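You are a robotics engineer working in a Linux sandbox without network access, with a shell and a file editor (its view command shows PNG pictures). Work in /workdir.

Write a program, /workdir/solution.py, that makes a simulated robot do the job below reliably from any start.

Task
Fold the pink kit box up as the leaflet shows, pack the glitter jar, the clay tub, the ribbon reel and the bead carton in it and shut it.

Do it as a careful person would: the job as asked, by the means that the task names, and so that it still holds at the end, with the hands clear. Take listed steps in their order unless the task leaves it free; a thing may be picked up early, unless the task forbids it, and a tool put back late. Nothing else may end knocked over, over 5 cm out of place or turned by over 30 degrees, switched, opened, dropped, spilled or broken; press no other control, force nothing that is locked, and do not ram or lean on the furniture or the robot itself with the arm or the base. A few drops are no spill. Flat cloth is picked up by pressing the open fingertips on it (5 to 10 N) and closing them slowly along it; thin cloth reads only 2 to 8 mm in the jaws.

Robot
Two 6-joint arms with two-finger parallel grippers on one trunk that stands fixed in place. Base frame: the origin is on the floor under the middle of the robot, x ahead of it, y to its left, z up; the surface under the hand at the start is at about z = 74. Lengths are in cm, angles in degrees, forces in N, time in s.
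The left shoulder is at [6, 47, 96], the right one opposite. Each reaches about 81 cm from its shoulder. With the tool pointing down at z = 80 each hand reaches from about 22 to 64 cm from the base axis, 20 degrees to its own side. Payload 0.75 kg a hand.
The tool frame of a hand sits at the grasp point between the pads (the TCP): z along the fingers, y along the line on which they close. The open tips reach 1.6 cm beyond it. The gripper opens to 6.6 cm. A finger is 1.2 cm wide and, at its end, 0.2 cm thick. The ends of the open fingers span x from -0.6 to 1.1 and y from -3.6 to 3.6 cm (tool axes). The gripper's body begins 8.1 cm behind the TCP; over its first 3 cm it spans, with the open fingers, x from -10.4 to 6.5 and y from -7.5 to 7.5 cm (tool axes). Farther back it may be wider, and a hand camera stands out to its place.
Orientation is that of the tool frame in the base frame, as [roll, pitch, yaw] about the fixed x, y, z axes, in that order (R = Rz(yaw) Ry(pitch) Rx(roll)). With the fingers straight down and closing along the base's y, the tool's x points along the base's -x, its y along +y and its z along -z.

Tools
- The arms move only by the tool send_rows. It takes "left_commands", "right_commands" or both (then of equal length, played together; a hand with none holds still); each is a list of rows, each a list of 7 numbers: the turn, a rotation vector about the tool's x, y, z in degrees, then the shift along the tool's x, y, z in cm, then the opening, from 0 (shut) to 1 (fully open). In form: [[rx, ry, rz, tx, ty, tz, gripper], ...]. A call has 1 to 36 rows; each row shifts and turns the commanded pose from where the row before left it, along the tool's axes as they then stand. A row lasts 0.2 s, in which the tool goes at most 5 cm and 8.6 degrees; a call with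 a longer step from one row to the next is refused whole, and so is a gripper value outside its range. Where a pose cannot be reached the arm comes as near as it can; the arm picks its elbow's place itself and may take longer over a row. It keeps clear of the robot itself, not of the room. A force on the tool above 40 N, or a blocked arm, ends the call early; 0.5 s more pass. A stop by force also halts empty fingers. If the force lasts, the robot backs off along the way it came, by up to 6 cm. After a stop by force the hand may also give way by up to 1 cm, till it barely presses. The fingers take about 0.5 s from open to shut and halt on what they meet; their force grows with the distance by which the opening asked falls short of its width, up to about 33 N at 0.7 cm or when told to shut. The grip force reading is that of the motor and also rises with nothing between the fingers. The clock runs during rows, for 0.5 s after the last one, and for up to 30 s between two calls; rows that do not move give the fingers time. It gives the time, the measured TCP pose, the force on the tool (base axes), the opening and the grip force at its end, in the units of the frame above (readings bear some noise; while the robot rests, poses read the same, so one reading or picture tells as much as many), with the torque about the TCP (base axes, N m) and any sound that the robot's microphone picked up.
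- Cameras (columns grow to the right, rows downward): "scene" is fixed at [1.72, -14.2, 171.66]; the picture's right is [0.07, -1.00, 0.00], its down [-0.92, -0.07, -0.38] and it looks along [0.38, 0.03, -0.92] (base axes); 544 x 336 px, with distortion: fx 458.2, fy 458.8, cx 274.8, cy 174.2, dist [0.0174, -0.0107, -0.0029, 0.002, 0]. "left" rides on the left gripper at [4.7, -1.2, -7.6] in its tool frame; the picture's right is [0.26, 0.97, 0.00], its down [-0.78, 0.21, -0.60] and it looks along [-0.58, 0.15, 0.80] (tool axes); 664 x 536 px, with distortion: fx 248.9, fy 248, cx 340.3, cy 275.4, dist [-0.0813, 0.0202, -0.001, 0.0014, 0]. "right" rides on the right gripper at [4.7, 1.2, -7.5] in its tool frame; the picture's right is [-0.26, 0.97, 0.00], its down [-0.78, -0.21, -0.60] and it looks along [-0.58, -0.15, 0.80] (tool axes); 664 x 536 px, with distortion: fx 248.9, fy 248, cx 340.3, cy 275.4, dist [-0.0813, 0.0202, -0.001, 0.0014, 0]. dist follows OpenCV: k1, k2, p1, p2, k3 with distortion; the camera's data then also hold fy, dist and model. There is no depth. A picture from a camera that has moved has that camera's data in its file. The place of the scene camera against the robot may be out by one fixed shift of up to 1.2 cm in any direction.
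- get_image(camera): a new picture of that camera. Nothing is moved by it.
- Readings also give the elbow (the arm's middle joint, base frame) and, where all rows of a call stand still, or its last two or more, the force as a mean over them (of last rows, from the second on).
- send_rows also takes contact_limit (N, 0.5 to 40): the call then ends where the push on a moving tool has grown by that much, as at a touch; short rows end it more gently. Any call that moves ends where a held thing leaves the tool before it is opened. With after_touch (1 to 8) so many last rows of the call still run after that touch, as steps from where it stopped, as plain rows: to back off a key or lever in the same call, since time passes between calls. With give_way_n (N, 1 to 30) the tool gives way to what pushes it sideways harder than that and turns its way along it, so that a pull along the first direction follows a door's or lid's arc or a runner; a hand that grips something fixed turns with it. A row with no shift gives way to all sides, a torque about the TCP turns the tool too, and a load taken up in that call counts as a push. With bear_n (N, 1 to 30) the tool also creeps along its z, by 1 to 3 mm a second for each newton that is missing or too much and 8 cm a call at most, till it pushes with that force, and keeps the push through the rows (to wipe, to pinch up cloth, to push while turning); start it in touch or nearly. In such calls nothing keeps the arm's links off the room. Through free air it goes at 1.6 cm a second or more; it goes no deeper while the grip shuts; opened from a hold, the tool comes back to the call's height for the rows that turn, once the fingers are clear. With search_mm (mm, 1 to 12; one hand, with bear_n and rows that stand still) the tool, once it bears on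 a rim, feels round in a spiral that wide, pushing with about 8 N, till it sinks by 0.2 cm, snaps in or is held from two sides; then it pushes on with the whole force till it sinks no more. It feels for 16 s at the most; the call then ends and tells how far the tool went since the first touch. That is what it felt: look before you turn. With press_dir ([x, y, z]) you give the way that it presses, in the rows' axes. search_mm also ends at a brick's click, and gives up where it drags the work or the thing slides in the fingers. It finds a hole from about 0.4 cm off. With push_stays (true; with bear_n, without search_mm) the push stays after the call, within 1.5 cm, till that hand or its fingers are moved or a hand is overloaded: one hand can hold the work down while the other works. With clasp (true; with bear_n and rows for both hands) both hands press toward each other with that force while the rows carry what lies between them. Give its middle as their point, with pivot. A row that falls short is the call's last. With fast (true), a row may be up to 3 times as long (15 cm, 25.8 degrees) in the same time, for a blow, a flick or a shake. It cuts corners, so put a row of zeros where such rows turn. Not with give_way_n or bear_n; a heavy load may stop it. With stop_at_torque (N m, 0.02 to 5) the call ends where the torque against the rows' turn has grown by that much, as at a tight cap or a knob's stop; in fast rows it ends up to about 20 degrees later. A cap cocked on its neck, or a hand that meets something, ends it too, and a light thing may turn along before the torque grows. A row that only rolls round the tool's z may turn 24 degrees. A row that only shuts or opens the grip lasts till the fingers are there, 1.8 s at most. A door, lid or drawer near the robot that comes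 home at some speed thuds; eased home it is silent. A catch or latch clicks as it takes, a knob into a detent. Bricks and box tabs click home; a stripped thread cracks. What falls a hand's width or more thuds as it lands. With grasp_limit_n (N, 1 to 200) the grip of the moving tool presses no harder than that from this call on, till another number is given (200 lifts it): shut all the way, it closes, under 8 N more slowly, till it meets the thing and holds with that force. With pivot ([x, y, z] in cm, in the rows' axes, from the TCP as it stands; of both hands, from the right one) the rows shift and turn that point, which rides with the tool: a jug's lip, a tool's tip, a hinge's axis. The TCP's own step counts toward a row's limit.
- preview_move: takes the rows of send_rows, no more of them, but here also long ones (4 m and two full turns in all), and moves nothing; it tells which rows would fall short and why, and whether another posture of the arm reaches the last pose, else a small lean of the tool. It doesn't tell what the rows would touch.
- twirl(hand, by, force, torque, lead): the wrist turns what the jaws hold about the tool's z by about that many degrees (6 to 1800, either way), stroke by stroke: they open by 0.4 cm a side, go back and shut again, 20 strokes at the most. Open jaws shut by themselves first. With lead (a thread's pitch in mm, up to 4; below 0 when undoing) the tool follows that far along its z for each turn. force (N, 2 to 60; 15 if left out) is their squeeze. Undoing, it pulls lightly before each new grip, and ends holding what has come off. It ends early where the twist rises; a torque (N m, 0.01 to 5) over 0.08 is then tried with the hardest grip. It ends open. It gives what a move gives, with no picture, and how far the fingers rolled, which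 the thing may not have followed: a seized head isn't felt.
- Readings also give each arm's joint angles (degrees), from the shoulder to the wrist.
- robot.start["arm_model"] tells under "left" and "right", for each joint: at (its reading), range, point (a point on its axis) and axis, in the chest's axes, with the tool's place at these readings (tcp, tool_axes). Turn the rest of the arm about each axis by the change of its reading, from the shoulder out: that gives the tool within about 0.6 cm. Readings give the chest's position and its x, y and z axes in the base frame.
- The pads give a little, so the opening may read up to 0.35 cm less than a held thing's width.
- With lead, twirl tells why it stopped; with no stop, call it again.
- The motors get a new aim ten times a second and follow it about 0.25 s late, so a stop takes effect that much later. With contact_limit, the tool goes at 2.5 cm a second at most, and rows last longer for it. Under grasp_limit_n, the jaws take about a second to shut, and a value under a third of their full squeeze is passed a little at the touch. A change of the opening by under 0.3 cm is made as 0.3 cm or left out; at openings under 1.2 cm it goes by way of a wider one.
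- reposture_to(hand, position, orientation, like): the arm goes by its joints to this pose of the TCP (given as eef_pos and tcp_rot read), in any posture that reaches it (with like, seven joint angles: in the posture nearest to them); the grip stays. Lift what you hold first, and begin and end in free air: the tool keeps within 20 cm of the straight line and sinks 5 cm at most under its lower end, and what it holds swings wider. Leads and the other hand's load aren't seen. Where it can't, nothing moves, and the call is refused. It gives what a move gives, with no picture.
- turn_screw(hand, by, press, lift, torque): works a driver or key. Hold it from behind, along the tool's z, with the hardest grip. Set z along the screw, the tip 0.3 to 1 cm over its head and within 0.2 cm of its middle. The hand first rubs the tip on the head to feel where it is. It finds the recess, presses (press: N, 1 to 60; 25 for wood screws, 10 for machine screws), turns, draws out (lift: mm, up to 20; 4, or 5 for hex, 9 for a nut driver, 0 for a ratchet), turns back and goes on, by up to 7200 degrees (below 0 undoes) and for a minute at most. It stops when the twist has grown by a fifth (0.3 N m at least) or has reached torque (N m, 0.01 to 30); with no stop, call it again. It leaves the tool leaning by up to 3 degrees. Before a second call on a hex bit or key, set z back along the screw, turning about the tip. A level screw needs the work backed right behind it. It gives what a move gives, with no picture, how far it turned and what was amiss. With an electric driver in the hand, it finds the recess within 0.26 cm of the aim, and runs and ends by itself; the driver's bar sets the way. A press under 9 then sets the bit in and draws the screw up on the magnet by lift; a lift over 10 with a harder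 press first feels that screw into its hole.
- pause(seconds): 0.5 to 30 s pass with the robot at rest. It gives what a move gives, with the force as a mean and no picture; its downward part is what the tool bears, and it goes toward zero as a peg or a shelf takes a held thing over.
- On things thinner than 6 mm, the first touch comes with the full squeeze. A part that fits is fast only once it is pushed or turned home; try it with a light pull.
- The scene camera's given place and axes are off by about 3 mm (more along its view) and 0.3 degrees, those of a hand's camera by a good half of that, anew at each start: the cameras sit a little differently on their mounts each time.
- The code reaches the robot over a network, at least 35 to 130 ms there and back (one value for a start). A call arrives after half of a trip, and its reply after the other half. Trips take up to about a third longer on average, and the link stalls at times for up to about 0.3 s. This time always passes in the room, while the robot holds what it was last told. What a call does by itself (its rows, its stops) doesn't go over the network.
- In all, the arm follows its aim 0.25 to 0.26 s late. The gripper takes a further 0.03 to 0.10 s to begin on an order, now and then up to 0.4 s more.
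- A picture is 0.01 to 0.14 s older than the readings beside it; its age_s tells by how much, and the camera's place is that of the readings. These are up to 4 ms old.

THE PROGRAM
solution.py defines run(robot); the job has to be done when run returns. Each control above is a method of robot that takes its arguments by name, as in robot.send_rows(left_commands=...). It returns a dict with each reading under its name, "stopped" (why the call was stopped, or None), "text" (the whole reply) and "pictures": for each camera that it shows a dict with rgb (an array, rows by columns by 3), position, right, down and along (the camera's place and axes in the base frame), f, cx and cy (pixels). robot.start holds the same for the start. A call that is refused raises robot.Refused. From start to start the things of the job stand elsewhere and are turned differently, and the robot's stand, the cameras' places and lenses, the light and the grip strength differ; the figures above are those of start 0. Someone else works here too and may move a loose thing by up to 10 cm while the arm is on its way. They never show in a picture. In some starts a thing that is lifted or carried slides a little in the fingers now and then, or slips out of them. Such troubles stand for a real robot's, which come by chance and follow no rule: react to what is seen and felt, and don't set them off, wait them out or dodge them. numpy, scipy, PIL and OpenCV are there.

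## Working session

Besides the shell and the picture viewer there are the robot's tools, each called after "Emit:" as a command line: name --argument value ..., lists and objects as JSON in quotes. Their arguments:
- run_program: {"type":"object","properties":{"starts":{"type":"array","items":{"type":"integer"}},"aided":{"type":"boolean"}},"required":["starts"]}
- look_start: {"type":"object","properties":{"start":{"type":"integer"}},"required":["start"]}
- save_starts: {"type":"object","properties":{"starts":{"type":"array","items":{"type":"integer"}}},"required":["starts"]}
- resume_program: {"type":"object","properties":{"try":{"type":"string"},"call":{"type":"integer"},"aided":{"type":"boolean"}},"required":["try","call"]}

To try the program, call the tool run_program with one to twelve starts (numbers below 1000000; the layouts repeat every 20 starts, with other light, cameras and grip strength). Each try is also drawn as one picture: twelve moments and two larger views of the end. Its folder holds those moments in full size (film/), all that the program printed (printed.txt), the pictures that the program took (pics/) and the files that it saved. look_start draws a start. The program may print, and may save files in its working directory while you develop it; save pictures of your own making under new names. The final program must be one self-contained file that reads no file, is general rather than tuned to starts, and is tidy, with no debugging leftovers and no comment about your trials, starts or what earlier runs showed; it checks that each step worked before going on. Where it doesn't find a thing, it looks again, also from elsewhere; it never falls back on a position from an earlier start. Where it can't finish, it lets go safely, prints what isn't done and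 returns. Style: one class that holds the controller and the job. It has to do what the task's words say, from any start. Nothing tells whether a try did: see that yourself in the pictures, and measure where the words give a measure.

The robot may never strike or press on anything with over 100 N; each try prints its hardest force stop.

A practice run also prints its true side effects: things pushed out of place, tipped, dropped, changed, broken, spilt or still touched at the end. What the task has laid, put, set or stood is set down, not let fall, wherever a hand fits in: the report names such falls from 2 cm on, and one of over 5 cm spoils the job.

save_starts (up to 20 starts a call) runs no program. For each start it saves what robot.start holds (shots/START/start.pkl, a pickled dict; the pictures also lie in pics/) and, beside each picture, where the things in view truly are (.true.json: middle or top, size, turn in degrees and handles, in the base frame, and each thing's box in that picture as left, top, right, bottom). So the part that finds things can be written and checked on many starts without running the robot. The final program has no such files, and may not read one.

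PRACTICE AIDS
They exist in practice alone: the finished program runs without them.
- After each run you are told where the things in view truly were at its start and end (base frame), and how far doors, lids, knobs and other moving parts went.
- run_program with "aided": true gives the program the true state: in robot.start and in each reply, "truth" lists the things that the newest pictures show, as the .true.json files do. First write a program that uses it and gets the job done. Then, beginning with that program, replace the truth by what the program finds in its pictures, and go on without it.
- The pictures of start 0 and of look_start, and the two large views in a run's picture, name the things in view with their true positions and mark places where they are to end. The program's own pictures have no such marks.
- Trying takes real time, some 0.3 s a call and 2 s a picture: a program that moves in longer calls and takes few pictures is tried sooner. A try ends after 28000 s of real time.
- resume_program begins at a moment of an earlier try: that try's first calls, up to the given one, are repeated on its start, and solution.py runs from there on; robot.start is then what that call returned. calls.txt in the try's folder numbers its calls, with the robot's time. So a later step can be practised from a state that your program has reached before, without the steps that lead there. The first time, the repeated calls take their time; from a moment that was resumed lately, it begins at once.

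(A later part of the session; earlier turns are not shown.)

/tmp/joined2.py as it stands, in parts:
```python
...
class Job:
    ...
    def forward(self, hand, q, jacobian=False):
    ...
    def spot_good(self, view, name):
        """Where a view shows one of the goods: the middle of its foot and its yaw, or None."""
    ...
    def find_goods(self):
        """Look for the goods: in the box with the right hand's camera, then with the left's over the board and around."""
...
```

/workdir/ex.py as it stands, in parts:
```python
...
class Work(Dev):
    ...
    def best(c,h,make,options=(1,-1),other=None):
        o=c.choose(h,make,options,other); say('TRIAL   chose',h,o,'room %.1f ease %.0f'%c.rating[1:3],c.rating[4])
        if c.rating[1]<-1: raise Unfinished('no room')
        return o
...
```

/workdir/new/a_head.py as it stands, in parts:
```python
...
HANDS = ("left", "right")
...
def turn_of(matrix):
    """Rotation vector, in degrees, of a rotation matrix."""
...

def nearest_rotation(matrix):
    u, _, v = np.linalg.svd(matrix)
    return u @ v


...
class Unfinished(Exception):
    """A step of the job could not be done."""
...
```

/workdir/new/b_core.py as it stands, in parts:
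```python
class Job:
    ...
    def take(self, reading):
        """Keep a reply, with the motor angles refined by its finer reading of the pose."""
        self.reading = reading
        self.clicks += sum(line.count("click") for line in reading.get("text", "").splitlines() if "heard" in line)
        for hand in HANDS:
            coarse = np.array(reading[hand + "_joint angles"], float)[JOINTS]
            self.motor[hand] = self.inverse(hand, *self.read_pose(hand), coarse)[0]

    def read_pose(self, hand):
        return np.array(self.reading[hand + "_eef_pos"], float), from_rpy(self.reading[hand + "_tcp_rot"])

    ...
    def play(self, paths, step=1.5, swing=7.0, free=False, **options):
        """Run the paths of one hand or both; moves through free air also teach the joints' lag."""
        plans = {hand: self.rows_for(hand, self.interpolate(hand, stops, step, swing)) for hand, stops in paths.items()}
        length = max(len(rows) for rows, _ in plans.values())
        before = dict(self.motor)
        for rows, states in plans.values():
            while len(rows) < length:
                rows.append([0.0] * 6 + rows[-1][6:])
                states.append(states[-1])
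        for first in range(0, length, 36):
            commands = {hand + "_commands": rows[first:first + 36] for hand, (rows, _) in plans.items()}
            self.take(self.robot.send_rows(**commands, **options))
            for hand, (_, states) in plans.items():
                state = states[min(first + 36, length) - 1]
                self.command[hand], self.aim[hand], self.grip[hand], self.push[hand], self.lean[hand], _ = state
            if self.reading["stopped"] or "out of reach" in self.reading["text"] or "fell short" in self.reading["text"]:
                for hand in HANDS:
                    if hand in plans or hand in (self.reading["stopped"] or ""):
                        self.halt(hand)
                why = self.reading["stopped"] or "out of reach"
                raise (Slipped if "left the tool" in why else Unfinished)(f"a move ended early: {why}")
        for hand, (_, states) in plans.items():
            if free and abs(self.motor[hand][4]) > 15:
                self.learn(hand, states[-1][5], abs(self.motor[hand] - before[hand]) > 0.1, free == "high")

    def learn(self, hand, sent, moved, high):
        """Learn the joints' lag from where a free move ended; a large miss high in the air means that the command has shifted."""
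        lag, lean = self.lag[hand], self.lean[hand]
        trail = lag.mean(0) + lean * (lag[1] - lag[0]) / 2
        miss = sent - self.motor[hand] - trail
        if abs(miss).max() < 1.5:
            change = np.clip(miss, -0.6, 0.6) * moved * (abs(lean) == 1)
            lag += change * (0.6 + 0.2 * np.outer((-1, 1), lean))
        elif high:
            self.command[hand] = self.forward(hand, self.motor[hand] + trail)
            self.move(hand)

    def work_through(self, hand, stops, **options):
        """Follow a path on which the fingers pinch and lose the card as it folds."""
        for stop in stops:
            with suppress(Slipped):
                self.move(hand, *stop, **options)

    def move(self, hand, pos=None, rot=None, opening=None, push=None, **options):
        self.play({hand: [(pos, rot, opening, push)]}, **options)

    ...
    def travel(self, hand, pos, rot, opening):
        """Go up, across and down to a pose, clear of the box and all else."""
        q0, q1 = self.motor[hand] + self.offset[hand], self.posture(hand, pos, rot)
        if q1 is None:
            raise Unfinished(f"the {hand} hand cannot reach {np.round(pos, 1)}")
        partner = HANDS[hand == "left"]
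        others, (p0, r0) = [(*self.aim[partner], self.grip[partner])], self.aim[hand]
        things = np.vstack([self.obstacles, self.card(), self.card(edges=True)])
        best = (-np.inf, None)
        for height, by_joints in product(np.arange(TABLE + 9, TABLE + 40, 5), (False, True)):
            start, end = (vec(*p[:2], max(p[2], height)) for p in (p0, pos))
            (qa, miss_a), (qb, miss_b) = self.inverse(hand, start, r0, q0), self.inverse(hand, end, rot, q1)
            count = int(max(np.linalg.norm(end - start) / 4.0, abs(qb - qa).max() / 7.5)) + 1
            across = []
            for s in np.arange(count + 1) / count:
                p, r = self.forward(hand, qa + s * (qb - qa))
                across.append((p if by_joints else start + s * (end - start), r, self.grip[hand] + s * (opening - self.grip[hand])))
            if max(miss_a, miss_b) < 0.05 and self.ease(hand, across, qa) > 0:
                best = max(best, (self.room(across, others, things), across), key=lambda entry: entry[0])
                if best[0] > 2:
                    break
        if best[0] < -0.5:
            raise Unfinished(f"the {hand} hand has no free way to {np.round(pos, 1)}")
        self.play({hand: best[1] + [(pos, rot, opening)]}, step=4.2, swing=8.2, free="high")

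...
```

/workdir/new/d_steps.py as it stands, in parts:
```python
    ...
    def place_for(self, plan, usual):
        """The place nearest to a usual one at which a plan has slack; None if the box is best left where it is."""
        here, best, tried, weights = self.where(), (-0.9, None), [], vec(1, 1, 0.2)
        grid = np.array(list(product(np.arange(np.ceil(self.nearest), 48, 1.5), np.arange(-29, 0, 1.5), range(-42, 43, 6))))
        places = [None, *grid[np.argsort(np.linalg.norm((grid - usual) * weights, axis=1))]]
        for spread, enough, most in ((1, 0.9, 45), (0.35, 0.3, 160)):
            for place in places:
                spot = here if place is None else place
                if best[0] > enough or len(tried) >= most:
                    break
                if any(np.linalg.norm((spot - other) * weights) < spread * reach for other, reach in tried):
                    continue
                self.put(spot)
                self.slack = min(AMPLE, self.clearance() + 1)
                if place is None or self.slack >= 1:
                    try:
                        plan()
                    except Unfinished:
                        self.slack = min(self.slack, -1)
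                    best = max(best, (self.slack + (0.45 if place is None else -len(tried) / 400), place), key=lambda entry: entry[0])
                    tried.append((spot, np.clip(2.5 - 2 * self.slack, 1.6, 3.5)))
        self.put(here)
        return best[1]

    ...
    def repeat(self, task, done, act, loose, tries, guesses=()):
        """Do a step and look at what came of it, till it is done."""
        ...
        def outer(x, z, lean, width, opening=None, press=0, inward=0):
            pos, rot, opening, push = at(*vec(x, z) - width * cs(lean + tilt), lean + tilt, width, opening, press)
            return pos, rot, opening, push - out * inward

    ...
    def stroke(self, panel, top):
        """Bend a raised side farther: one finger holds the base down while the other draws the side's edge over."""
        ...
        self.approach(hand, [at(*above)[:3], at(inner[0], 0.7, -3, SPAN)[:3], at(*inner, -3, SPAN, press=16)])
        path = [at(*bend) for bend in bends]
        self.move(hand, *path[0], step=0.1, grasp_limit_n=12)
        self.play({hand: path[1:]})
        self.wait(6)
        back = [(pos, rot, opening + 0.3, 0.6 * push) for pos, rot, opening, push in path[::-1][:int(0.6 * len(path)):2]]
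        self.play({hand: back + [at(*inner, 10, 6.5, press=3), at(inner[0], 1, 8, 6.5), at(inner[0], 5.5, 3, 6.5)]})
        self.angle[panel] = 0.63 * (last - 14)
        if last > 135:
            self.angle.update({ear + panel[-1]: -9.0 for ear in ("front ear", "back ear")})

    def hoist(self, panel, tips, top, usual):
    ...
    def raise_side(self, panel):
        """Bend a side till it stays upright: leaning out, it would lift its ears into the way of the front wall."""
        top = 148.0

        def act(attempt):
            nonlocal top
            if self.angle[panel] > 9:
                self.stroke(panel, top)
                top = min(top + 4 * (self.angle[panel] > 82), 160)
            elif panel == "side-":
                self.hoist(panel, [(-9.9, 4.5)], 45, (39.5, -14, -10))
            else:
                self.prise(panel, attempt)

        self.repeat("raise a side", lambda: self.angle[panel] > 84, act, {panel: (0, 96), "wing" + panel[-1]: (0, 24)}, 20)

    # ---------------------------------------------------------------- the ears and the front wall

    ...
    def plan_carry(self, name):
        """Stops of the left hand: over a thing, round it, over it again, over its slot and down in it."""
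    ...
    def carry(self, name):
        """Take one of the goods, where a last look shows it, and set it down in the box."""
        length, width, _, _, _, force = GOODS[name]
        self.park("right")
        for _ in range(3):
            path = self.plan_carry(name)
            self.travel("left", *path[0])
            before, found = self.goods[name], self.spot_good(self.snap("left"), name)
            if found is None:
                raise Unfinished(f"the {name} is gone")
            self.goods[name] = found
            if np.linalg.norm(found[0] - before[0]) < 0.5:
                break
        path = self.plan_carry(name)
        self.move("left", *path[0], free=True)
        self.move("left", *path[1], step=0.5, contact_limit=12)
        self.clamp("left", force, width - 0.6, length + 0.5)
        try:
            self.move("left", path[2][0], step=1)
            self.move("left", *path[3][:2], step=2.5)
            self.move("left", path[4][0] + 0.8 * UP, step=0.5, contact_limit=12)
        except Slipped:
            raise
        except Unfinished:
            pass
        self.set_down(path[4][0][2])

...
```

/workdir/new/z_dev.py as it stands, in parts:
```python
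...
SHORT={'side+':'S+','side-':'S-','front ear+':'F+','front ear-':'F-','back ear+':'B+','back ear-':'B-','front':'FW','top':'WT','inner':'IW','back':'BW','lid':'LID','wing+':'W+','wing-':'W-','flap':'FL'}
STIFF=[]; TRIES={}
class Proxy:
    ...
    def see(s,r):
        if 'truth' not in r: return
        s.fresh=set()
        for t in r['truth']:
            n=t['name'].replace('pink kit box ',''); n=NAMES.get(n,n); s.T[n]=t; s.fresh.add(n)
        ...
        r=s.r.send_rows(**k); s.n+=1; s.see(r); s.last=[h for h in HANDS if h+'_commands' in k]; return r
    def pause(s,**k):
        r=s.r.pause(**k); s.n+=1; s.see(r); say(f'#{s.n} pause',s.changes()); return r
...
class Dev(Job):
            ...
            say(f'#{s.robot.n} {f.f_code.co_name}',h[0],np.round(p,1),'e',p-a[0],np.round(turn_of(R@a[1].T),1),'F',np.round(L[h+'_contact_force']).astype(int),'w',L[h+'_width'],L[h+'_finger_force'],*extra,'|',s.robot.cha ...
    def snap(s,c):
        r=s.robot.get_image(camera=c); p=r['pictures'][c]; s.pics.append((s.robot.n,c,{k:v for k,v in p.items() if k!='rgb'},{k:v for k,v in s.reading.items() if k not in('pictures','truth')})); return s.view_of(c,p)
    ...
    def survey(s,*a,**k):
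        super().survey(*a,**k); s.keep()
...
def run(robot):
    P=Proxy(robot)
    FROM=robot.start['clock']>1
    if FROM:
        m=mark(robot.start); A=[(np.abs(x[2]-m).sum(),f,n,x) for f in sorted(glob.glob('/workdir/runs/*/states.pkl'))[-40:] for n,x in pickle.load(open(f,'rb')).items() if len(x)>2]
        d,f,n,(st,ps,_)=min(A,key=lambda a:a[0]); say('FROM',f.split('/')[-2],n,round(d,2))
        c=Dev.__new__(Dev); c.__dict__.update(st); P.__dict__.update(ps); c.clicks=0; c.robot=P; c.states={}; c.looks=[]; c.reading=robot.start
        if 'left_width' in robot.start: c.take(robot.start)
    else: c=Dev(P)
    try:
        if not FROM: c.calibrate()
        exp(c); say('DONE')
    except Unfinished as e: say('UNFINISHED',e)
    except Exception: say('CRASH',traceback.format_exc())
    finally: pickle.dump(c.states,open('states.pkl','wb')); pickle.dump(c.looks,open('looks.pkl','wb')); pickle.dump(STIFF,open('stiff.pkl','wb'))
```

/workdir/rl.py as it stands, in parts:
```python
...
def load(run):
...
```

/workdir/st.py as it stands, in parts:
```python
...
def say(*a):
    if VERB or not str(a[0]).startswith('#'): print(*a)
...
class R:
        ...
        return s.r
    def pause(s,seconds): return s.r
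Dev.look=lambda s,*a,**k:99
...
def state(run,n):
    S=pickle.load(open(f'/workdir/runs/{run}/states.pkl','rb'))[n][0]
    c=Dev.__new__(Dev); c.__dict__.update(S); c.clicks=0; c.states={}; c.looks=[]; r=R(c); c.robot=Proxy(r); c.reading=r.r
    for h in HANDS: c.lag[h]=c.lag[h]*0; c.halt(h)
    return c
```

View /workdir/v/a.png

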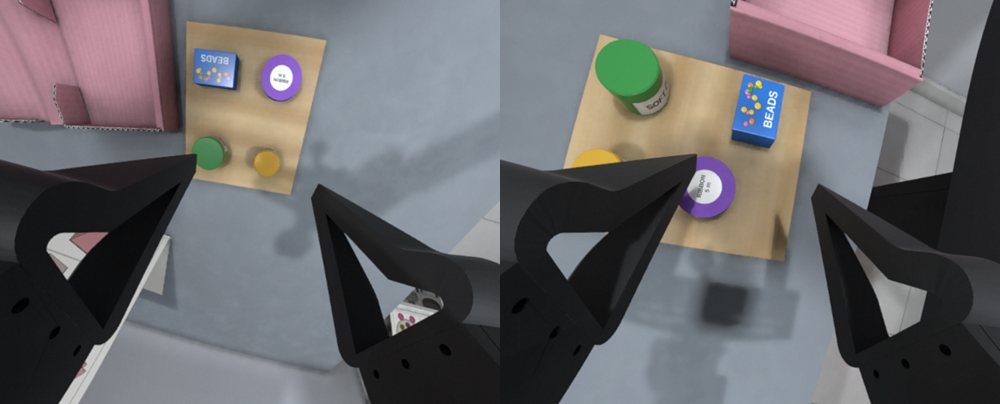

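```bash
cd /workdir; cp -r new new_054; python3 - <<'EOF'
import re
def sub(f,a,b):
    s=open(f).read(); assert s.count(a)==1,(f,a,s.count(a)); open(f,'w').write(s.replace(a,b))
sub('new/a_head.py','def nearest_rotation','''def rpy_of(rot):
    return np.degrees([np.arctan2(rot[2, 1], rot[2, 2]), np.arctan2(-rot[2, 0], np.hypot(*rot[:2, 0])), np.arctan2(rot[1, 0], rot[0, 0])])


def nearest_rotation''')
B='new/b_core.py'
sub(B,'''abs(self.motor[hand] - before[hand]) > 0.1, free == "high")''','''abs(self.motor[hand] - before[hand]) > 0.1)''')
s=open(B).read(); i=s.index('    def learn('); j=s.index('    def work_through')
s=s[:i]+'''    def learn(self, hand, sent, moved):
        """Learn the joints' lag from where a free move ended."""
        lag, lean = self.lag[hand], self.lean[hand]
        miss = sent - self.motor[hand] - lag.mean(0) - lean * (lag[1] - lag[0]) / 2
        if abs(miss).max() < 1.5:
            lag += np.clip(miss, -0.6, 0.6) * moved * (abs(lean) == 1) * (0.6 + 0.2 * np.outer((-1, 1), lean))

    def anchor(self, hand):
        """Rows are relative, and the robot's commanded pose can stray from their sum: give it outright."""
        pos, rot = self.command[hand]
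        with suppress(self.robot.Refused):
            self.take(self.robot.reposture_to(hand=hand, position=pos.tolist(), orientation=rpy_of(rot).tolist(),
                                              like=self.reading[hand + "_joint angles"]))

'''+s[j:]; open(B,'w').write(s)
sub(B,'''        self.play({hand: best[1] + [(pos, rot, opening)]}, step=4.2, swing=8.2, free="high")''','''        self.anchor(hand)
        self.play({hand: best[1] + [(pos, rot, opening)]}, step=4.2, swing=8.2, free=True)''')
D='new/d_steps.py'
sub(D,'np.arange(np.ceil(self.nearest), 48, 1.5)','np.arange(np.ceil(self.nearest), 48)')
sub(D,'for spread, enough, most in ((1, 0.9, 45), (0.35, 0.3, 160)):','for spread, least, enough, most in ((1, 1, 0.9, 45), (0.35, 0, 0.3, 160)):')
sub(D,'if place is None or self.slack >= 1:','if place is None or self.slack >= least:')
sub(D,'''        if last > 135:
            self.angle.update({ear + panel[-1]: -9.0 for ear in ("front ear", "back ear")})
''','')
sub(D,'''        self.repeat("raise a side", lambda: self.angle[panel] > 84, act, {panel: (0, 96), "wing" + panel[-1]: (0, 24)}, 20)
''','''        self.repeat("raise a side", lambda: self.angle[panel] > 84, act, {panel: (0, 96), "wing" + panel[-1]: (0, 24)}, 20)
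        self.survey({ear + panel[-1]: (-24, 12) for ear in ("front ear", "back ear")})
''')
sub(D,'''            path = self.plan_carry(name)
            self.travel("left", *path[0])
            before, found = self.goods[name], self.spot_good(self.snap("left"), name)
            if found is None:
                raise Unfinished(f"the {name} is gone")
            self.goods[name] = found
            if np.linalg.norm(found[0] - before[0]) < 0.5:
                break
        path = self.plan_carry(name)
        self.move("left", *path[0], free=True)
''','''            self.travel("left", *self.plan_carry(name)[0])
            before, found = self.goods[name], self.spot_good(self.snap("left"), name)
            if found:
                self.goods[name] = found
            else:
                self.find_goods()
            if np.linalg.norm(self.goods[name][0] - before[0]) < 0.6:
                break
        path = self.plan_carry(name)
        self.travel("left", *path[0])
''')
Z='new/z_dev.py'
sub(Z,'''    def pause(s,**k):''','''    def reposture_to(s,**k):
        r=s.r.reposture_to(**k); s.n+=1; s.see(r); return r
    def pause(s,**k):''')
sub(Z,'''    def snap(s,c):''','''    def anchor(s,h):
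        b={x:s.read_pose(x) for x in HANDS}; n=s.robot.n; t=s.reading['clock']; super().anchor(h)
        d={x:np.r_[s.read_pose(x)[0]-b[x][0],turn_of(s.read_pose(x)[1]@b[x][1].T)] for x in HANDS}
        if s.robot.n==n: say(f'#{n} ANCHOR refused',h)
        elif max(abs(d[x][:3]).max() for x in HANDS)>.25 or s.reading['clock']-t>2 or s.reading['stopped']: say(f'#{s.robot.n} ANCHOR',h[0],*[f'{x[0]}{d[x]}' for x in HANDS if abs(d[x][:3]).max()>.1],'%.1fs'%(s.reading['clock']-t),s.reading['stopped'])
    def learn(s,h,sent,moved):
        lag=s.lag[h]; LAGS.append((h,s.robot.n,s.motor[h].copy(),sent-s.motor[h],s.lean[h].copy(),moved,lag.mean(0)+s.lean[h]*(lag[1]-lag[0])/2)); super().learn(h,sent,moved)
    def snap(s,c):''')
sub(Z,'STIFF=[];','STIFF=[]; LAGS=[];')
sub(Z,"pickle.dump(STIFF,open('stiff.pkl','wb'))","pickle.dump(STIFF,open('stiff.pkl','wb')); pickle.dump(LAGS,open('lags.pkl','wb'))")
sub('st.py','''    def pause(s,seconds)''','''    def reposture_to(s,**k): return s.r
    def pause(s,seconds)''')
EOF
grep -n "def pause" dry.py; cat > t24.py <<'EOF'
from st import *
c=state('054_start11',133)
c.stroke('side-',148.)
EOF
time python3 t24.py
```

```text
24:        def pause(s,seconds): return s.r
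PLACE stroke [ 38. -14.  -6.] clear -0.1 r:1 stand 0.3 19s
PLACE stroke None clear -0.1 r:1 stand 0.3 15s
real	0m35.868s
user	0m29.444s
sys	0m6.598s
```

```bash
cd /workdir; sed -i 's/^        def pause(s,seconds): return s.r/&\n        def reposture_to(s,**k): return s.r/' dry.py; ./mk; N=6 timeout 560 python3 dry.py 11 12 2>&1 | tail -20 | cut -c1-170
```

```text
PLACE start_roll [32. -8.  0.] clear 1.9 l:(0,1) goods 1.1 r:(20,2,-30,270) goods 0.9 1s
PLACE bend [ 31. -11.   0.] clear 0.1 l:(0,0,1) ease 4.2 r:-1 leaf 1.1 2s
PLACE bend [35.  -6.5 24. ] clear 2.7 l:(0,0,1) goods 4.7 r:1 ease 3.4 0s
PLACE bend None clear 2.7 l:(0,0,1) goods 4.7 r:1 leaf 0.5 0s
PLACE shut_lid [34.  -6.5  6. ] clear 5.0 r:1 leaf 2.6 l:1 ease 2.2 l:(0,-2,1) ease 1.9 0s
DONE
PLACE bend [ 36.  -15.5  -6. ] clear 2.7 r:(-1,0) ease 2.3 l:(20,0,0,0) all 2.2 0s
PLACE hoist [ 39. -20. -18.] clear 1.8 r:(-30,1) goods 4.7 l:(40,0,-30,270) all 1.3 15s
PLACE start_roll [32. -8.  0.] clear 1.8 l:(0,1) goods 1.5 r:(20,2,-30,270) goods 0.9 1s
PLACE bend [35.  -6.5 24. ] clear 2.1 l:(0,0,1) goods 4.7 r:1 ease 3.4 0s
PLACE shut_lid [34.  -6.5  6. ] clear 3.9 r:1 all 3.4 l:1 ease 2.2 l:(0,-2,1) ease 1.9 0s
DONE
== 11 50s
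== 12 27s
```

Emit:
run_program --starts '[11,12,8]' --aided true

```text
start 11: the program ran to its end; ended at 1482 s after 804 calls; force stops 0; side effects: none; picture: runs/056_start11/film.png
truly, at the start (base frame, cm): pink kit box middle [35.1, -15.4, 74.1], turned 176.0 degrees; glitter jar middle [38.7, 20.5, 76.5], turned -89.0 degrees; pink kit box inside top [35.1, -15.6, 74.3], turned 176.0 degrees; clay tub middle [38.9, 12.5, 76.4], turned -89.0 degrees; ribbon reel middle [28.7, 20.2, 75.9], turned -89.0 degrees; bead carton middle [28.9, 12.2, 76.0], turned -89.0 degrees; kit goods board middle [33.8, 16.4, 74.4], turned -89.0 degrees; pink kit box front wall middle [35.9, -5.5, 74.1], turned to -0.0 degrees (shut 90.0, open 0.0); pink kit box right side middle [24.3, -14.5, 74.1], turned to 0.0 degrees (shut 90.0, open 0.0); pink kit box inner wall middle [36.3, -0.4, 74.1], turned to 0.0 degrees (shut 90.0, open 0.0); pink kit box wall top middle [36.1, -2.9, 74.1], turned to -0.0 degrees (shut 90.0, open 0.0); pink kit box back wall middle [34.4, -25.3, 74.1], turned to -0.0 degrees (shut 90.0, open 0.0); pink kit box right front ear middle [25.1, -4.4, 74.1], turned to -0.0 degrees (shut 90.0, open 0.0); pink kit box left side middle [46.0, -16.2, 74.1], turned to 0.0 degrees (shut 90.0, open 0.0); pink kit box right back ear middle [23.5, -24.4, 74.1], turned to 0.0 degrees (shut 90.0, open 0.0); pink kit box left front ear middle [46.8, -6.1, 74.1], turned to -0.0 degrees (shut 90.0, open 0.0)
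truly, at the end (base frame, cm): pink kit box middle [35.5, -6.4, 74.1], turned -177.0 degrees; pink kit box inside top [35.5, -6.5, 74.3], turned -177.0 degrees; kit goods board middle [33.8, 16.4, 74.4], turned -89.0 degrees; pink kit box wall top middle [35.1, 1.0, 78.7], turned to 81.0 degrees (shut 90.0, open 0.0); pink kit box front wall middle [35.1, 1.3, 76.4], turned to 89.4 degrees (shut 90.0, open 0.0); pink kit box inner wall middle [35.1, 0.6, 76.5], turned to 98.0 degrees (shut 90.0, open 0.0); pink kit box lid flap middle [35.1, 0.1, 76.2], turned to 84.4 degrees (shut 90.0, open 0.0); pink kit box right back ear middle [29.7, -14.0, 76.4], turned to 89.4 degrees (shut 90.0, open 0.0); pink kit box back wall middle [35.8, -14.1, 76.4], turned to 87.4 degrees (shut 90.0, open 0.0); pink kit box lid middle [35.5, -7.1, 78.3], turned to 95.2 degrees (shut 90.0, open 0.0); pink kit box right side middle [26.8, -6.8, 76.4], turned to 89.6 degrees (shut 90.0, open 0.0); pink kit box right lid wing middle [27.3, -7.3, 76.6], turned to 88.9 degrees (shut 90.0, open 0.0); pink kit box left side middle [44.1, -6.0, 76.4], turned to 89.7 degrees (shut 90.0, open 0.0)
truly, parts that move: pink kit box front wall turns from 90 (shut) to 0 (open) degrees: -0 at the start, -4.1 to 90.9 on the way, 89.4 at the end; pink kit box right side turns from 90 (shut) to 0 (open) degrees: 0 at the start, 0 to 147.7 on the way, 89.6 at the end; pink kit box inner wall turns from 90 (shut) to 0 (open) degrees: 0 at the start, 0 to 109.4 on the way, 98 at the end; pink kit box wall top turns from 90 (shut) to 0 (open) degrees: -0 at the start, -0.1 to 97.4 on the way, 81 at the end; pink kit box back wall turns from 90 (shut) to 0 (open) degrees: -0 at the start, -1.3 to 90.6 on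 the way, 87.4 at the end; pink kit box right front ear turns from 90 (shut) to 0 (open) degrees: -0 at the start, -32.4 to 148 on the way, 89.6 at the end; pink kit box left side turns from 90 (shut) to 0 (open) degrees: 0 at the start, 0 to 145.2 on the way, 89.7 at the end; pink kit box right back ear turns from 90 (shut) to 0 (open) degrees: 0 at the start, -32.4 to 147.5 on the way, 89.4 at the end

start 12: the program ran to its end; ended at 1442 s after 802 calls; force stops 1, the hardest at 45 N; side effects: none; picture: runs/056_start12/film.png
truly, at the start (base frame, cm): pink kit box middle [32.2, -11.7, 74.1], turned 150.0 degrees; glitter jar middle [39.4, 19.9, 76.5], turned -97.0 degrees; pink kit box inside top [32.1, -11.9, 74.3], turned 150.0 degrees; clay tub middle [38.5, 11.9, 76.4], turned -97.0 degrees; ribbon reel middle [29.5, 21.0, 75.9], turned -97.0 degrees; bead carton middle [28.6, 13.1, 76.0], turned -97.0 degrees; pink kit box front wall middle [37.2, -3.1, 74.1], turned to -0.0 degrees (shut 90.0, open 0.0); pink kit box left side middle [41.7, -17.2, 74.1], turned to 0.0 degrees (shut 90.0, open 0.0); pink kit box wall top middle [38.5, -0.9, 74.1], turned to -0.0 degrees (shut 90.0, open 0.0); pink kit box right side middle [22.8, -6.2, 74.1], turned to 0.0 degrees (shut 90.0, open 0.0); pink kit box back wall middle [27.2, -20.3, 74.1], turned to -0.0 degrees (shut 90.0, open 0.0); pink kit box inner wall middle [39.8, 1.3, 74.1], turned to 0.0 degrees (shut 90.0, open 0.0); pink kit box left front ear middle [46.8, -8.4, 74.1], turned to -0.0 degrees (shut 90.0, open 0.0); pink kit box right front ear middle [27.9, 2.6, 74.1], turned to -0.0 degrees (shut 90.0, open 0.0); pink kit box left back ear middle [36.7, -25.7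, 74.1], turned to 0.0 degrees (shut 90.0, open 0.0); pink kit box right back ear middle [17.8, -14.7, 74.1], turned to 0.0 degrees (shut 90.0, open 0.0)
truly, at the end (base frame, cm): pink kit box inside top [33.5, -6.4, 74.3], turned -173.0 degrees; kit goods board middle [34.0, 16.5, 74.4], turned -97.0 degrees; pink kit box wall top middle [32.5, 1.1, 78.7], turned to 82.7 degrees (shut 90.0, open 0.0); pink kit box front wall middle [32.5, 1.4, 76.4], turned to 89.4 degrees (shut 90.0, open 0.0); pink kit box inner wall middle [32.6, 0.7, 76.5], turned to 96.4 degrees (shut 90.0, open 0.0); pink kit box back wall middle [34.4, -13.9, 76.4], turned to 87.3 degrees (shut 90.0, open 0.0); pink kit box lid middle [33.5, -6.9, 78.3], turned to 95.3 degrees (shut 90.0, open 0.0); pink kit box right side middle [24.9, -7.3, 76.4], turned to 89.7 degrees (shut 90.0, open 0.0); pink kit box left side middle [42.0, -5.1, 76.4], turned to 89.8 degrees (shut 90.0, open 0.0); pink kit box right lid wing middle [25.3, -7.7, 76.6], turned to 88.7 degrees (shut 90.0, open 0.0)
truly, parts that move: pink kit box front wall turns from 90 (shut) to 0 (open) degrees: -0 at the start, -3.2 to 91 on the way, 89.4 at the end; pink kit box left side turns from 90 (shut) to 0 (open) degrees: 0 at the start, 0 to 144.5 on the way, 89.8 at the end; pink kit box wall top turns from 90 (shut) to 0 (open) degrees: -0 at the start, -0.1 to 97.5 on the way, 82.7 at the end; pink kit box right side turns from 90 (shut) to 0 (open) degrees: 0 at the start, 0 to 144.2 on the way, 89.7 at the end; pink kit box back wall turns from 90 (shut) to 0 (open) degrees: -0 at the start, -1.3 to 90.6 on the way, 87.3 at the end; pink kit box inner wall turns from 90 (shut) to 0 (open) degrees: 0 at the start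, 0 to 107.9 on the way, 96.4 at the end; pink kit box left front ear turns from 90 (shut) to 0 (open) degrees: -0 at the start, -23.6 to 148.2 on the way, 89.6 at the end; pink kit box right front ear turns from 90 (shut) to 0 (open) degrees: -0 at the start, -22.6 to 148.8 on the way, 89.6 at the end

start 8: the program ran to its end; ended at 1424 s after 791 calls; force stops 0; side effects: none; picture: runs/056_start8/film.png
truly, at the start (base frame, cm): pink kit box middle [37.3, -12.8, 74.1], turned -169.0 degrees; glitter jar middle [40.3, 19.1, 76.5], turned -96.0 degrees; pink kit box inside top [37.3, -12.9, 74.3], turned -169.0 degrees; clay tub middle [39.4, 11.1, 76.4], turned -96.0 degrees; ribbon reel middle [30.4, 20.1, 75.9], turned -96.0 degrees; bead carton middle [29.5, 12.2, 76.0], turned -96.0 degrees; pink kit box front wall middle [35.5, -3.0, 74.1], turned to -0.0 degrees (shut 90.0, open 0.0); pink kit box wall top middle [35.0, -0.4, 74.1], turned to -0.0 degrees (shut 90.0, open 0.0); pink kit box inner wall middle [34.6, 2.1, 74.1], turned to 0.0 degrees (shut 90.0, open 0.0); pink kit box right front ear middle [24.7, -4.7, 74.1], turned to -0.0 degrees (shut 90.0, open 0.0); pink kit box right side middle [26.6, -14.7, 74.1], turned to 0.0 degrees (shut 90.0, open 0.0); pink kit box left front ear middle [46.2, -0.8, 74.1], turned to -0.0 degrees (shut 90.0, open 0.0); pink kit box left side middle [48.0, -10.8, 74.1], turned to 0.0 degrees (shut 90.0, open 0.0); kit goods board middle [34.9, 15.6, 74.4], turned -96.0 degrees; pink kit box back wall middle [39.1, -22.5, 74.1], turned to -0.0 degrees (shut 90.0, open 0.0); pink kit box right back ear middle [28.4, -24.4, 74.1], turned to 0.0 degrees (shut 90.0, open 0.0)
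truly, at the end (base frame, cm): pink kit box inside top [34.6, -6.8, 74.3], turned -178.0 degrees; kit goods board middle [34.9, 15.6, 74.4], turned -96.0 degrees; pink kit box wall top middle [34.4, 0.7, 78.7], turned to 80.5 degrees (shut 90.0, open 0.0); pink kit box front wall middle [34.4, 1.0, 76.4], turned to 89.4 degrees (shut 90.0, open 0.0); pink kit box inner wall middle [34.4, 0.3, 76.5], turned to 98.4 degrees (shut 90.0, open 0.0); pink kit box right back ear middle [28.7, -14.2, 76.4], turned to 89.4 degrees (shut 90.0, open 0.0); pink kit box back wall middle [34.8, -14.4, 76.4], turned to 87.4 degrees (shut 90.0, open 0.0); pink kit box lid middle [34.6, -7.4, 78.3], turned to 95.3 degrees (shut 90.0, open 0.0); pink kit box right side middle [25.9, -6.9, 76.4], turned to 89.7 degrees (shut 90.0, open 0.0); pink kit box right lid wing middle [26.4, -7.4, 76.6], turned to 88.8 degrees (shut 90.0, open 0.0); pink kit box left side middle [43.3, -6.4, 76.4], turned to 89.7 degrees (shut 90.0, open 0.0)
truly, parts that move: pink kit box front wall turns from 90 (shut) to 0 (open) degrees: -0 at the start, -2.8 to 91.1 on the way, 89.4 at the end; pink kit box wall top turns from 90 (shut) to 0 (open) degrees: -0 at the start, -0.1 to 97.4 on the way, 80.5 at the end; pink kit box inner wall turns from 90 (shut) to 0 (open) degrees: 0 at the start, 0 to 109.3 on the way, 98.4 at the end; pink kit box right front ear turns from 90 (shut) to 0 (open) degrees: -0 at the start, -22 to 149.4 on the way, 89.6 at the end; pink kit box right side turns from 90 (shut) to 0 (open) degrees: 0 at the start, 0 to 143.9 on the way, 89.7 at the end; pink kit box left front ear turns from 90 (shut) to 0 (open) degrees: -0 at the start, -21.6 to 98.2 on the way, 89.6 at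 the end; pink kit box left side turns from 90 (shut) to 0 (open) degrees: 0 at the start, 0 to 143.8 on the way, 89.7 at the end; pink kit box back wall turns from 90 (shut) to 0 (open) degrees: -0 at the start, -1.2 to 90.6 on the way, 87.4 at the end
```

```bash
cd /workdir; ./lg 056 'ANCHOR|TROUBLE|!!|DONE|UNFIN|CRASH' | sed -E 's/ +/ /g; s/\[ /[/g' | cut -c1-120
```

```text
== 056_start11
#77 ANCHOR r 2.1s None
#113 ANCHOR r 2.1s None
#137 ANCHOR r 2.1s None
#145 ANCHOR r 2.3s None
#182 ANCHOR r r[0.02 0.11 0.38 0.22 -0.49 0.08] 15.7s None
#194 ANCHOR r 2.1s None
#206 ANCHOR r 3.5s None
#230 ANCHOR r 2.1s None
#242 ANCHOR r 2.1s None
#250 ANCHOR r r[0.12 0.11 0.07 0. 0. -0.2 ] 3.9s None
#287 ANCHOR r r[0.1 0.06 -0.02 0. 0. 0. ] 2.7s None
#310 ANCHOR r r[0.02 0.05 0.14 0.1 -0.09 -0.01] 2.7s None
#334 ANCHOR r 3.3s None
#346 ANCHOR r 2.3s None
#372 ANCHOR r l[-0.01 0.07 0.12 0. -0.1 0.4 ] r[-0.07 -0.11 0.23 0.21 -0.19 -0.13] 31.0s None
#409 ANCHOR r 2.1s None
#427 ANCHOR r 8.5s None
#441 ANCHOR r r[-0.02 0.04 0.12 0.01 -0.1 0. ] 2.5s None
#482 ANCHOR r r[0.06 0.1 0.08 0. -0.1 0.1 ] 14.0s None
#486 ANCHOR r 2.7s None
#535 ANCHOR r 5.6s None
#576 ANCHOR r 3.5s None
#616 ANCHOR r 3.2s None
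#658 ANCHOR r 2.9s None
!! a move ended early: stopped in row 4 (left hand): the force on the tool changed by as much as was asked; the commande
#678 ANCHOR l l[-0.23 0.29 -0.31 0.7 0.37 -0.35] 0.8s None
!! a move ended early: stopped in row 4 (left hand): the force on the tool changed by as much as was asked; the commande
!! a move ended early: stopped in row 3 (left hand): the force on the tool changed by as much as was asked; the commande
#760 ANCHOR l l[-0.14 0.27 -0.2 0.8 -0.09 -0.08] 0.8s None
#803 ANCHOR r 8.5s None
DONE
== 056_start12
#3 ANCHOR r r[0.02 0.06 -0.28 -0.3 0.2 0. ] 0.9s None
#77 ANCHOR r 2.1s None
#89 ANCHOR r 2.3s None
#125 ANCHOR r 2.2s None
#137 ANCHOR r 2.1s None
#149 ANCHOR r 2.2s None
#157 ANCHOR r 2.1s None
#193 ANCHOR r r[0. 0. 0.1 0. 0. 0. ] 2.1s None
#217 ANCHOR r 2.3s None
#229 ANCHOR r 2.2s None
!! a move ended early: stopped in row 2 (right hand): the force on the tool passed its limit at 45 N (the readings are f
TROUBLE Unfinished('a move ended early: stopped in row 2 (right hand): the force on the tool passed its limit at 45 N (t
#249 ANCHOR r 2.3s None
#253 ANCHOR r 3.6s None
#282 ANCHOR l l[0.09 -0.12 0.3 -0.47 -0.38 0. ] 0.8s None
#288 ANCHOR r r[0.04 0.05 -0.23 -0.09 0.2 -0.09] 2.7s None
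#311 ANCHOR r r[0.03 0.02 0.12 0.09 -0.1 0.08] 3.1s None
#334 ANCHOR r r[-0.24 -0.18 -0.04 -0.08 0.31 0.01] 2.8s None
#360 ANCHOR r l[-0.07 0.03 0.11 -0.2 -0.1 0.1 ] r[0.06 -0.04 0.5 0.08 -0.3 -0.41] 22.5s None
#398 ANCHOR r 2.2s None
#416 ANCHOR r r[0.01 0.11 0.01 -0.2 -0.09 0.13] 9.2s None
#430 ANCHOR r 2.4s None
#468 ANCHOR r r[0.06 0.1 0.05 -0. -0.1 0.1 ] 13.1s None
#472 ANCHOR r 2.7s None
#521 ANCHOR l 2.4s None
#546 ANCHOR r 3.4s None
#586 ANCHOR l 5.0s None
#611 ANCHOR r 3.0s None
!! a move ended early: stopped in row 4 (left hand): the force on the tool changed by as much as was asked; the commande
#632 ANCHOR l l[-0.08 0.28 -0.32 0.55 0.24 -0. ] 0.9s None
!! a move ended early: stopped in row 2 (left hand): the held thing left the tool; the commanded pose is now the measure
TROUBLE Slipped('a move ended early: stopped in row 2 (left hand): the held thing left the tool; the commanded pose is n
#801 ANCHOR r 8.4s None
DONE
== 056_start8
#3 ANCHOR r r[0.01 -0.02 -0.45 -0.4 0.3 -0.09] 0.8s None
#214 ANCHOR r 2.1s None
#238 ANCHOR r 2.1s None
#271 ANCHOR l l[0.04 -0.02 0.48 -0.23 -0.17 -0.03] 0.8s None
#277 ANCHOR r 2.7s None
#300 ANCHOR r r[0. 0.12 0.15 0.08 -0.21 0.09] 3.6s None
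#335 ANCHOR r 2.6s None
#354 ANCHOR l l[0.25 -0.06 0.44 -0.36 -0.27 0.1 ] 0.8s None
#361 ANCHOR r l[0. 0.02 0.12 -0.22 -0.18 0.09] r[0.14 0.03 0.51 0.46 -0.54 -0.05] 22.6s None
#399 ANCHOR r r[0.08 0. 0.21 -0.11 -0.19 0.01] 2.2s None
#417 ANCHOR r 8.8s None
#431 ANCHOR r 2.4s None
#469 ANCHOR r r[0.06 0.12 0.05 0. 0. 0.1 ] 12.9s None
#473 ANCHOR r 2.8s None
#489 ANCHOR r r[0.11 0.09 0.28 0. 0. 0. ] 1.2s None
#522 ANCHOR r 2.9s None
#532 ANCHOR l l[0.03 -0.06 0.37 -0.23 -0.22 0.1 ] 0.8s None
#562 ANCHOR r 3.4s None
#602 ANCHOR r 3.4s None
#643 ANCHOR r r[0.11 0.12 0.11 0. 0. 0. ] 2.7s None
!! a move ended early: stopped in row 4 (left hand): the force on the tool changed by as much as was asked; the commande
#747 ANCHOR l l[0.14 0.26 -0.03 0.42 0.26 -0.04] 0.9s None
#790 ANCHOR r 8.5s None
DONE
```

```bash
cd /workdir; grep -n -B8 -A14 "TROUBLE Slipped" runs/056_start12/log.txt | sed -E 's/ +/ /g; s/\[ /[/g' | cut -c1-190; cat > t26.py <<'EOF'
from st import *
for run in sys.argv[1:]:
  L=pickle.load(open(f'/workdir/runs/{run}/lags.pkl','rb')); c=state(run,min(pickle.load(open(f'/workdir/runs/{run}/states.pkl','rb'))))
  for h in HANDS:
    D=[l for l in L if l[0]==h and abs(l[3]).max()<3]; q=np.array([l[2] for l in D]); m=np.array([l[3] for l in D]); lean=np.array([l[4] for l in D]); pred=np.array([l[6] for l in D]); mv=np.array([l[5] for l in D])
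    J=np.array([c.forward(h,x,True)[2] for x in q]); cart=lambda e:np.sqrt((np.einsum('nij,nj->ni',J,e)[:,:3]**2).mean(0))
    print(run,h,len(D),'now',(m-pred).std(0),cart(m-pred))
    res=np.zeros_like(m); res2=res.copy(); co=[]
    for j in range(6):
        A=np.c_[np.ones(len(q)),lean[:,j]]; x=np.linalg.lstsq(A,m[:,j],rcond=None)[0]; res[:,j]=m[:,j]-A@x
        A=np.c_[A,J[:,2,j]]; x2=np.linalg.lstsq(A,m[:,j],rcond=None)[0]; res2[:,j]=m[:,j]-A@x2; co.append(x2)
    print('   const',res.std(0),cart(res)); print('   grav ',res2.std(0),cart(res2),*np.array(co).T)
EOF
python3 t26.py 056_start11 056_start12 056_start8
```

```text
522-#677 carry l [28.7 13.3 77.1] e [-0.05 0.03 -0.07] [0. 0.1 0. ] F [2 -1 3] w 6.49 0.0 | 
523-#678 clamp l [28.8 13.3 77.1] e [0.05 0.02 -0.09] [-0. -0.3 -0.2] F [0 0 0] w 4.83 0.1 | 
524-#679 clamp l [28.7 13.3 77.1] e [0.01 0.03 -0.09] [0. -0.1 0.2] F [0 0 -1] w 3.64 0.0 | carton=(28.5,13.1,76.0,0)
525-#680 clamp l [28.7 13.3 77.1] e [-0.04 -0.01 -0.03] [-0.1 0.2 0.2] F [-1 1 -1] w 3.54 5.5 | carton=(28.5,13.0,76.1,0)
526-#681 clamp l [28.7 13.3 77.2] e [0.01 -0. -0.02] [0. 0. -0.] F [-2 0 0] w 3.54 5.2 | 
527-#682 carry l [28.6 13.4 81.3] e [-0.12 0.17 -0.56] [0.7 0.4 -0.4] F [0 -1 -4] w 3.6 0.2 | carton=(28.4,13.3,77.5,7)
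528-!! a move ended early: stopped in row 2 (left hand): the held thing left the tool; the commanded pose is now the measured one
529-#683 carry l [29.1 10.1 81.8] e [0. 0. 0.] [0. 0. 0.] F [0 0 0] w 0.71 0.0 | carton=(28.4,13.5,76.0,0)
530:TROUBLE Slipped('a move ended early: stopped in row 2 (left hand): the held thing left the tool; the commanded pose is now the measured one')
531-#684 let_go l [29.3 10. 81.9] e [0.19 -0.12 0.16] [0.1 -0.3 -0. ] F [-2 3 -1] w 2.21 0.1 | 
532-#685 let_go l [29.3 10.8 87.6] e [0.17 -0.13 -0.06] [0. -0.1 -0. ] F [1 -1 -4] w 2.21 0.1 | 
533-#686 let_go l [29.2 11. 90.7] e [0.02 0.04 0.03] [0.1 -0.2 -0. ] F [0 -1 -3] w 2.21 0.1 | 
534-#688 travel l [28.9 26.5 94.9] e [-0.11 0.07 -0.11] [-0.2 0.4 0.1] F [4 -3 -1] w 6.6 0.0 | 
535-#690 travel r [40.1 -12.7 97.7] e [0.01 0.02 0.06] [0.1 -0. -0.1] F [-5 -4 -2] w 6.6 0.0 | 
536-#692 LOOK 432 0.78 [35.2 -6.5 23.3] err [0.2 0.1 0.3] WT=88/83 t=1269 cpu 0
537-#695 travel r [29. -39.3 103.2] e [0.03 0.23 0.18] [-0. -0. 0.] F [4 1 0] w 6.6 0.1 | 
538-#697 travel l [36.9 18.1 94.7] e [0.01 0.08 -0.13] [0.2 -0.3 -0. ] F [-5 4 -1] w 6.6 0.1 | 
539-#700 travel l [28.8 13.4 82.2] e [-0.03 -0.13 0.08] [-0.2 -0.1 -0.1] F [1 -1 2] w 6.6 0.1 | 
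540-#703 travel l [28.8 13.4 82.1] e [0.02 -0.17 -0.1 ] [-0.3 -0. -0.3] F [1 -1 2] w 6.6 0.1 | 
541-#704 carry l [28.7 13.6 77.2] e [-0.03 0.01 0.03] [0. 0.2 0.3] F [0 0 3] w 6.6 0.0 | 
542-#705 clamp l [28.6 13.5 77.1] e [-0.18 -0.05 -0.07] [-0. 0. 0.] F [1 -1 1] w 4.9 0.1 | 
543-#706 clamp l [28.7 13.6 77.1] e [-0.09 -0.01 -0.02] [0.3 0.3 -0.2] F [-2 3 1] w 3.71 0.0 | 
544-#707 clamp l [28.8 13.6 77.1] e [0.01 0. -0.03] [0.2 0.2 0.2] F [2 -2 2] w 3.54 6.6 | carton=(28.6,13.4,76.0,0)
056_start11 left 80 now [0.12 0.22 0.46 0.29 0.29 0.3 ] [0.14 0.16 0.28]
   const [0.1  0.24 0.37 0.22 0.22 0.25] [0.11 0.12 0.25]
   grav  [0.1  0.17 0.37 0.2  0.2  0.23] [0.1  0.12 0.17] [-0.06  0.2  -1.   -0.05  0.14  0.01] [0.08 0.71 0.39 0.14 0.11 0.18] [   0.      1.26   -0.7     2.02    2.46 4928.9 ]
056_start11 right 130 now [0.14 0.32 0.26 0.23 0.24 0.26] [0.12 0.09 0.21]
   const [0.11 0.29 0.21 0.19 0.19 0.21] [0.09 0.07 0.19]
   grav  [0.11 0.19 0.19 0.18 0.19 0.2 ] [0.07 0.06 0.12] [-0.03  0.24 -0.05  0.01  0.04  0.  ] [0.14 0.62 0.45 0.15 0.2  0.24] [  0.     1.46   1.     1.45   0.52 379.62]
056_start12 left 83 now [0.18 0.29 0.55 0.26 0.36 0.33] [0.16 0.17 0.27]
   const [0.15 0.27 0.46 0.23 0.29 0.27] [0.12 0.13 0.23]
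   grav  [0.15 0.23 0.46 0.22 0.27 0.27] [0.13 0.13 0.16] [-0.04 -0.   -0.76  0.04  0.11 -0.08] [0.1  0.62 0.37 0.13 0.17 0.22] [   0.      0.98   -0.35    1.42    1.95 -452.94]
056_start12 right 126 now [0.2  0.43 0.4  0.2  0.33 0.31] [0.14 0.14 0.27]
   const [0.15 0.37 0.37 0.17 0.27 0.25] [0.12 0.1  0.22]
   grav  [0.15 0.27 0.36 0.15 0.27 0.24] [0.11 0.09 0.14] [-0.06  0.4  -0.05  0.04 -0.02 -0.04] [0.13 0.67 0.35 0.17 0.22 0.23] [   0.      1.71    0.92    1.41    0.82 1121.22]
056_start8 left 82 now [0.18 0.32 0.47 0.21 0.4  0.28] [0.15 0.17 0.31]
   const [0.17 0.32 0.4  0.17 0.29 0.25] [0.14 0.12 0.28]
   grav  [0.17 0.24 0.4  0.17 0.28 0.24] [0.13 0.12 0.19] [-0.06  0.4  -1.01  0.06  0.11 -0.02] [0.16 0.68 0.41 0.14 0.22 0.19] [  0.     1.48  -0.63   0.87   1.47 949.83]
056_start8 right 129 now [0.24 0.36 0.38 0.21 0.3  0.32] [0.16 0.14 0.23]
   const [0.18 0.31 0.3  0.19 0.25 0.25] [0.12 0.1  0.19]
   grav  [0.18 0.23 0.29 0.17 0.25 0.24] [0.1  0.09 0.13] [-0.07  0.23 -0.18  0.08  0.04 -0.06] [0.2  0.65 0.52 0.12 0.25 0.15] [   0.      1.46    0.8     1.71    0.4  1498.98]
```

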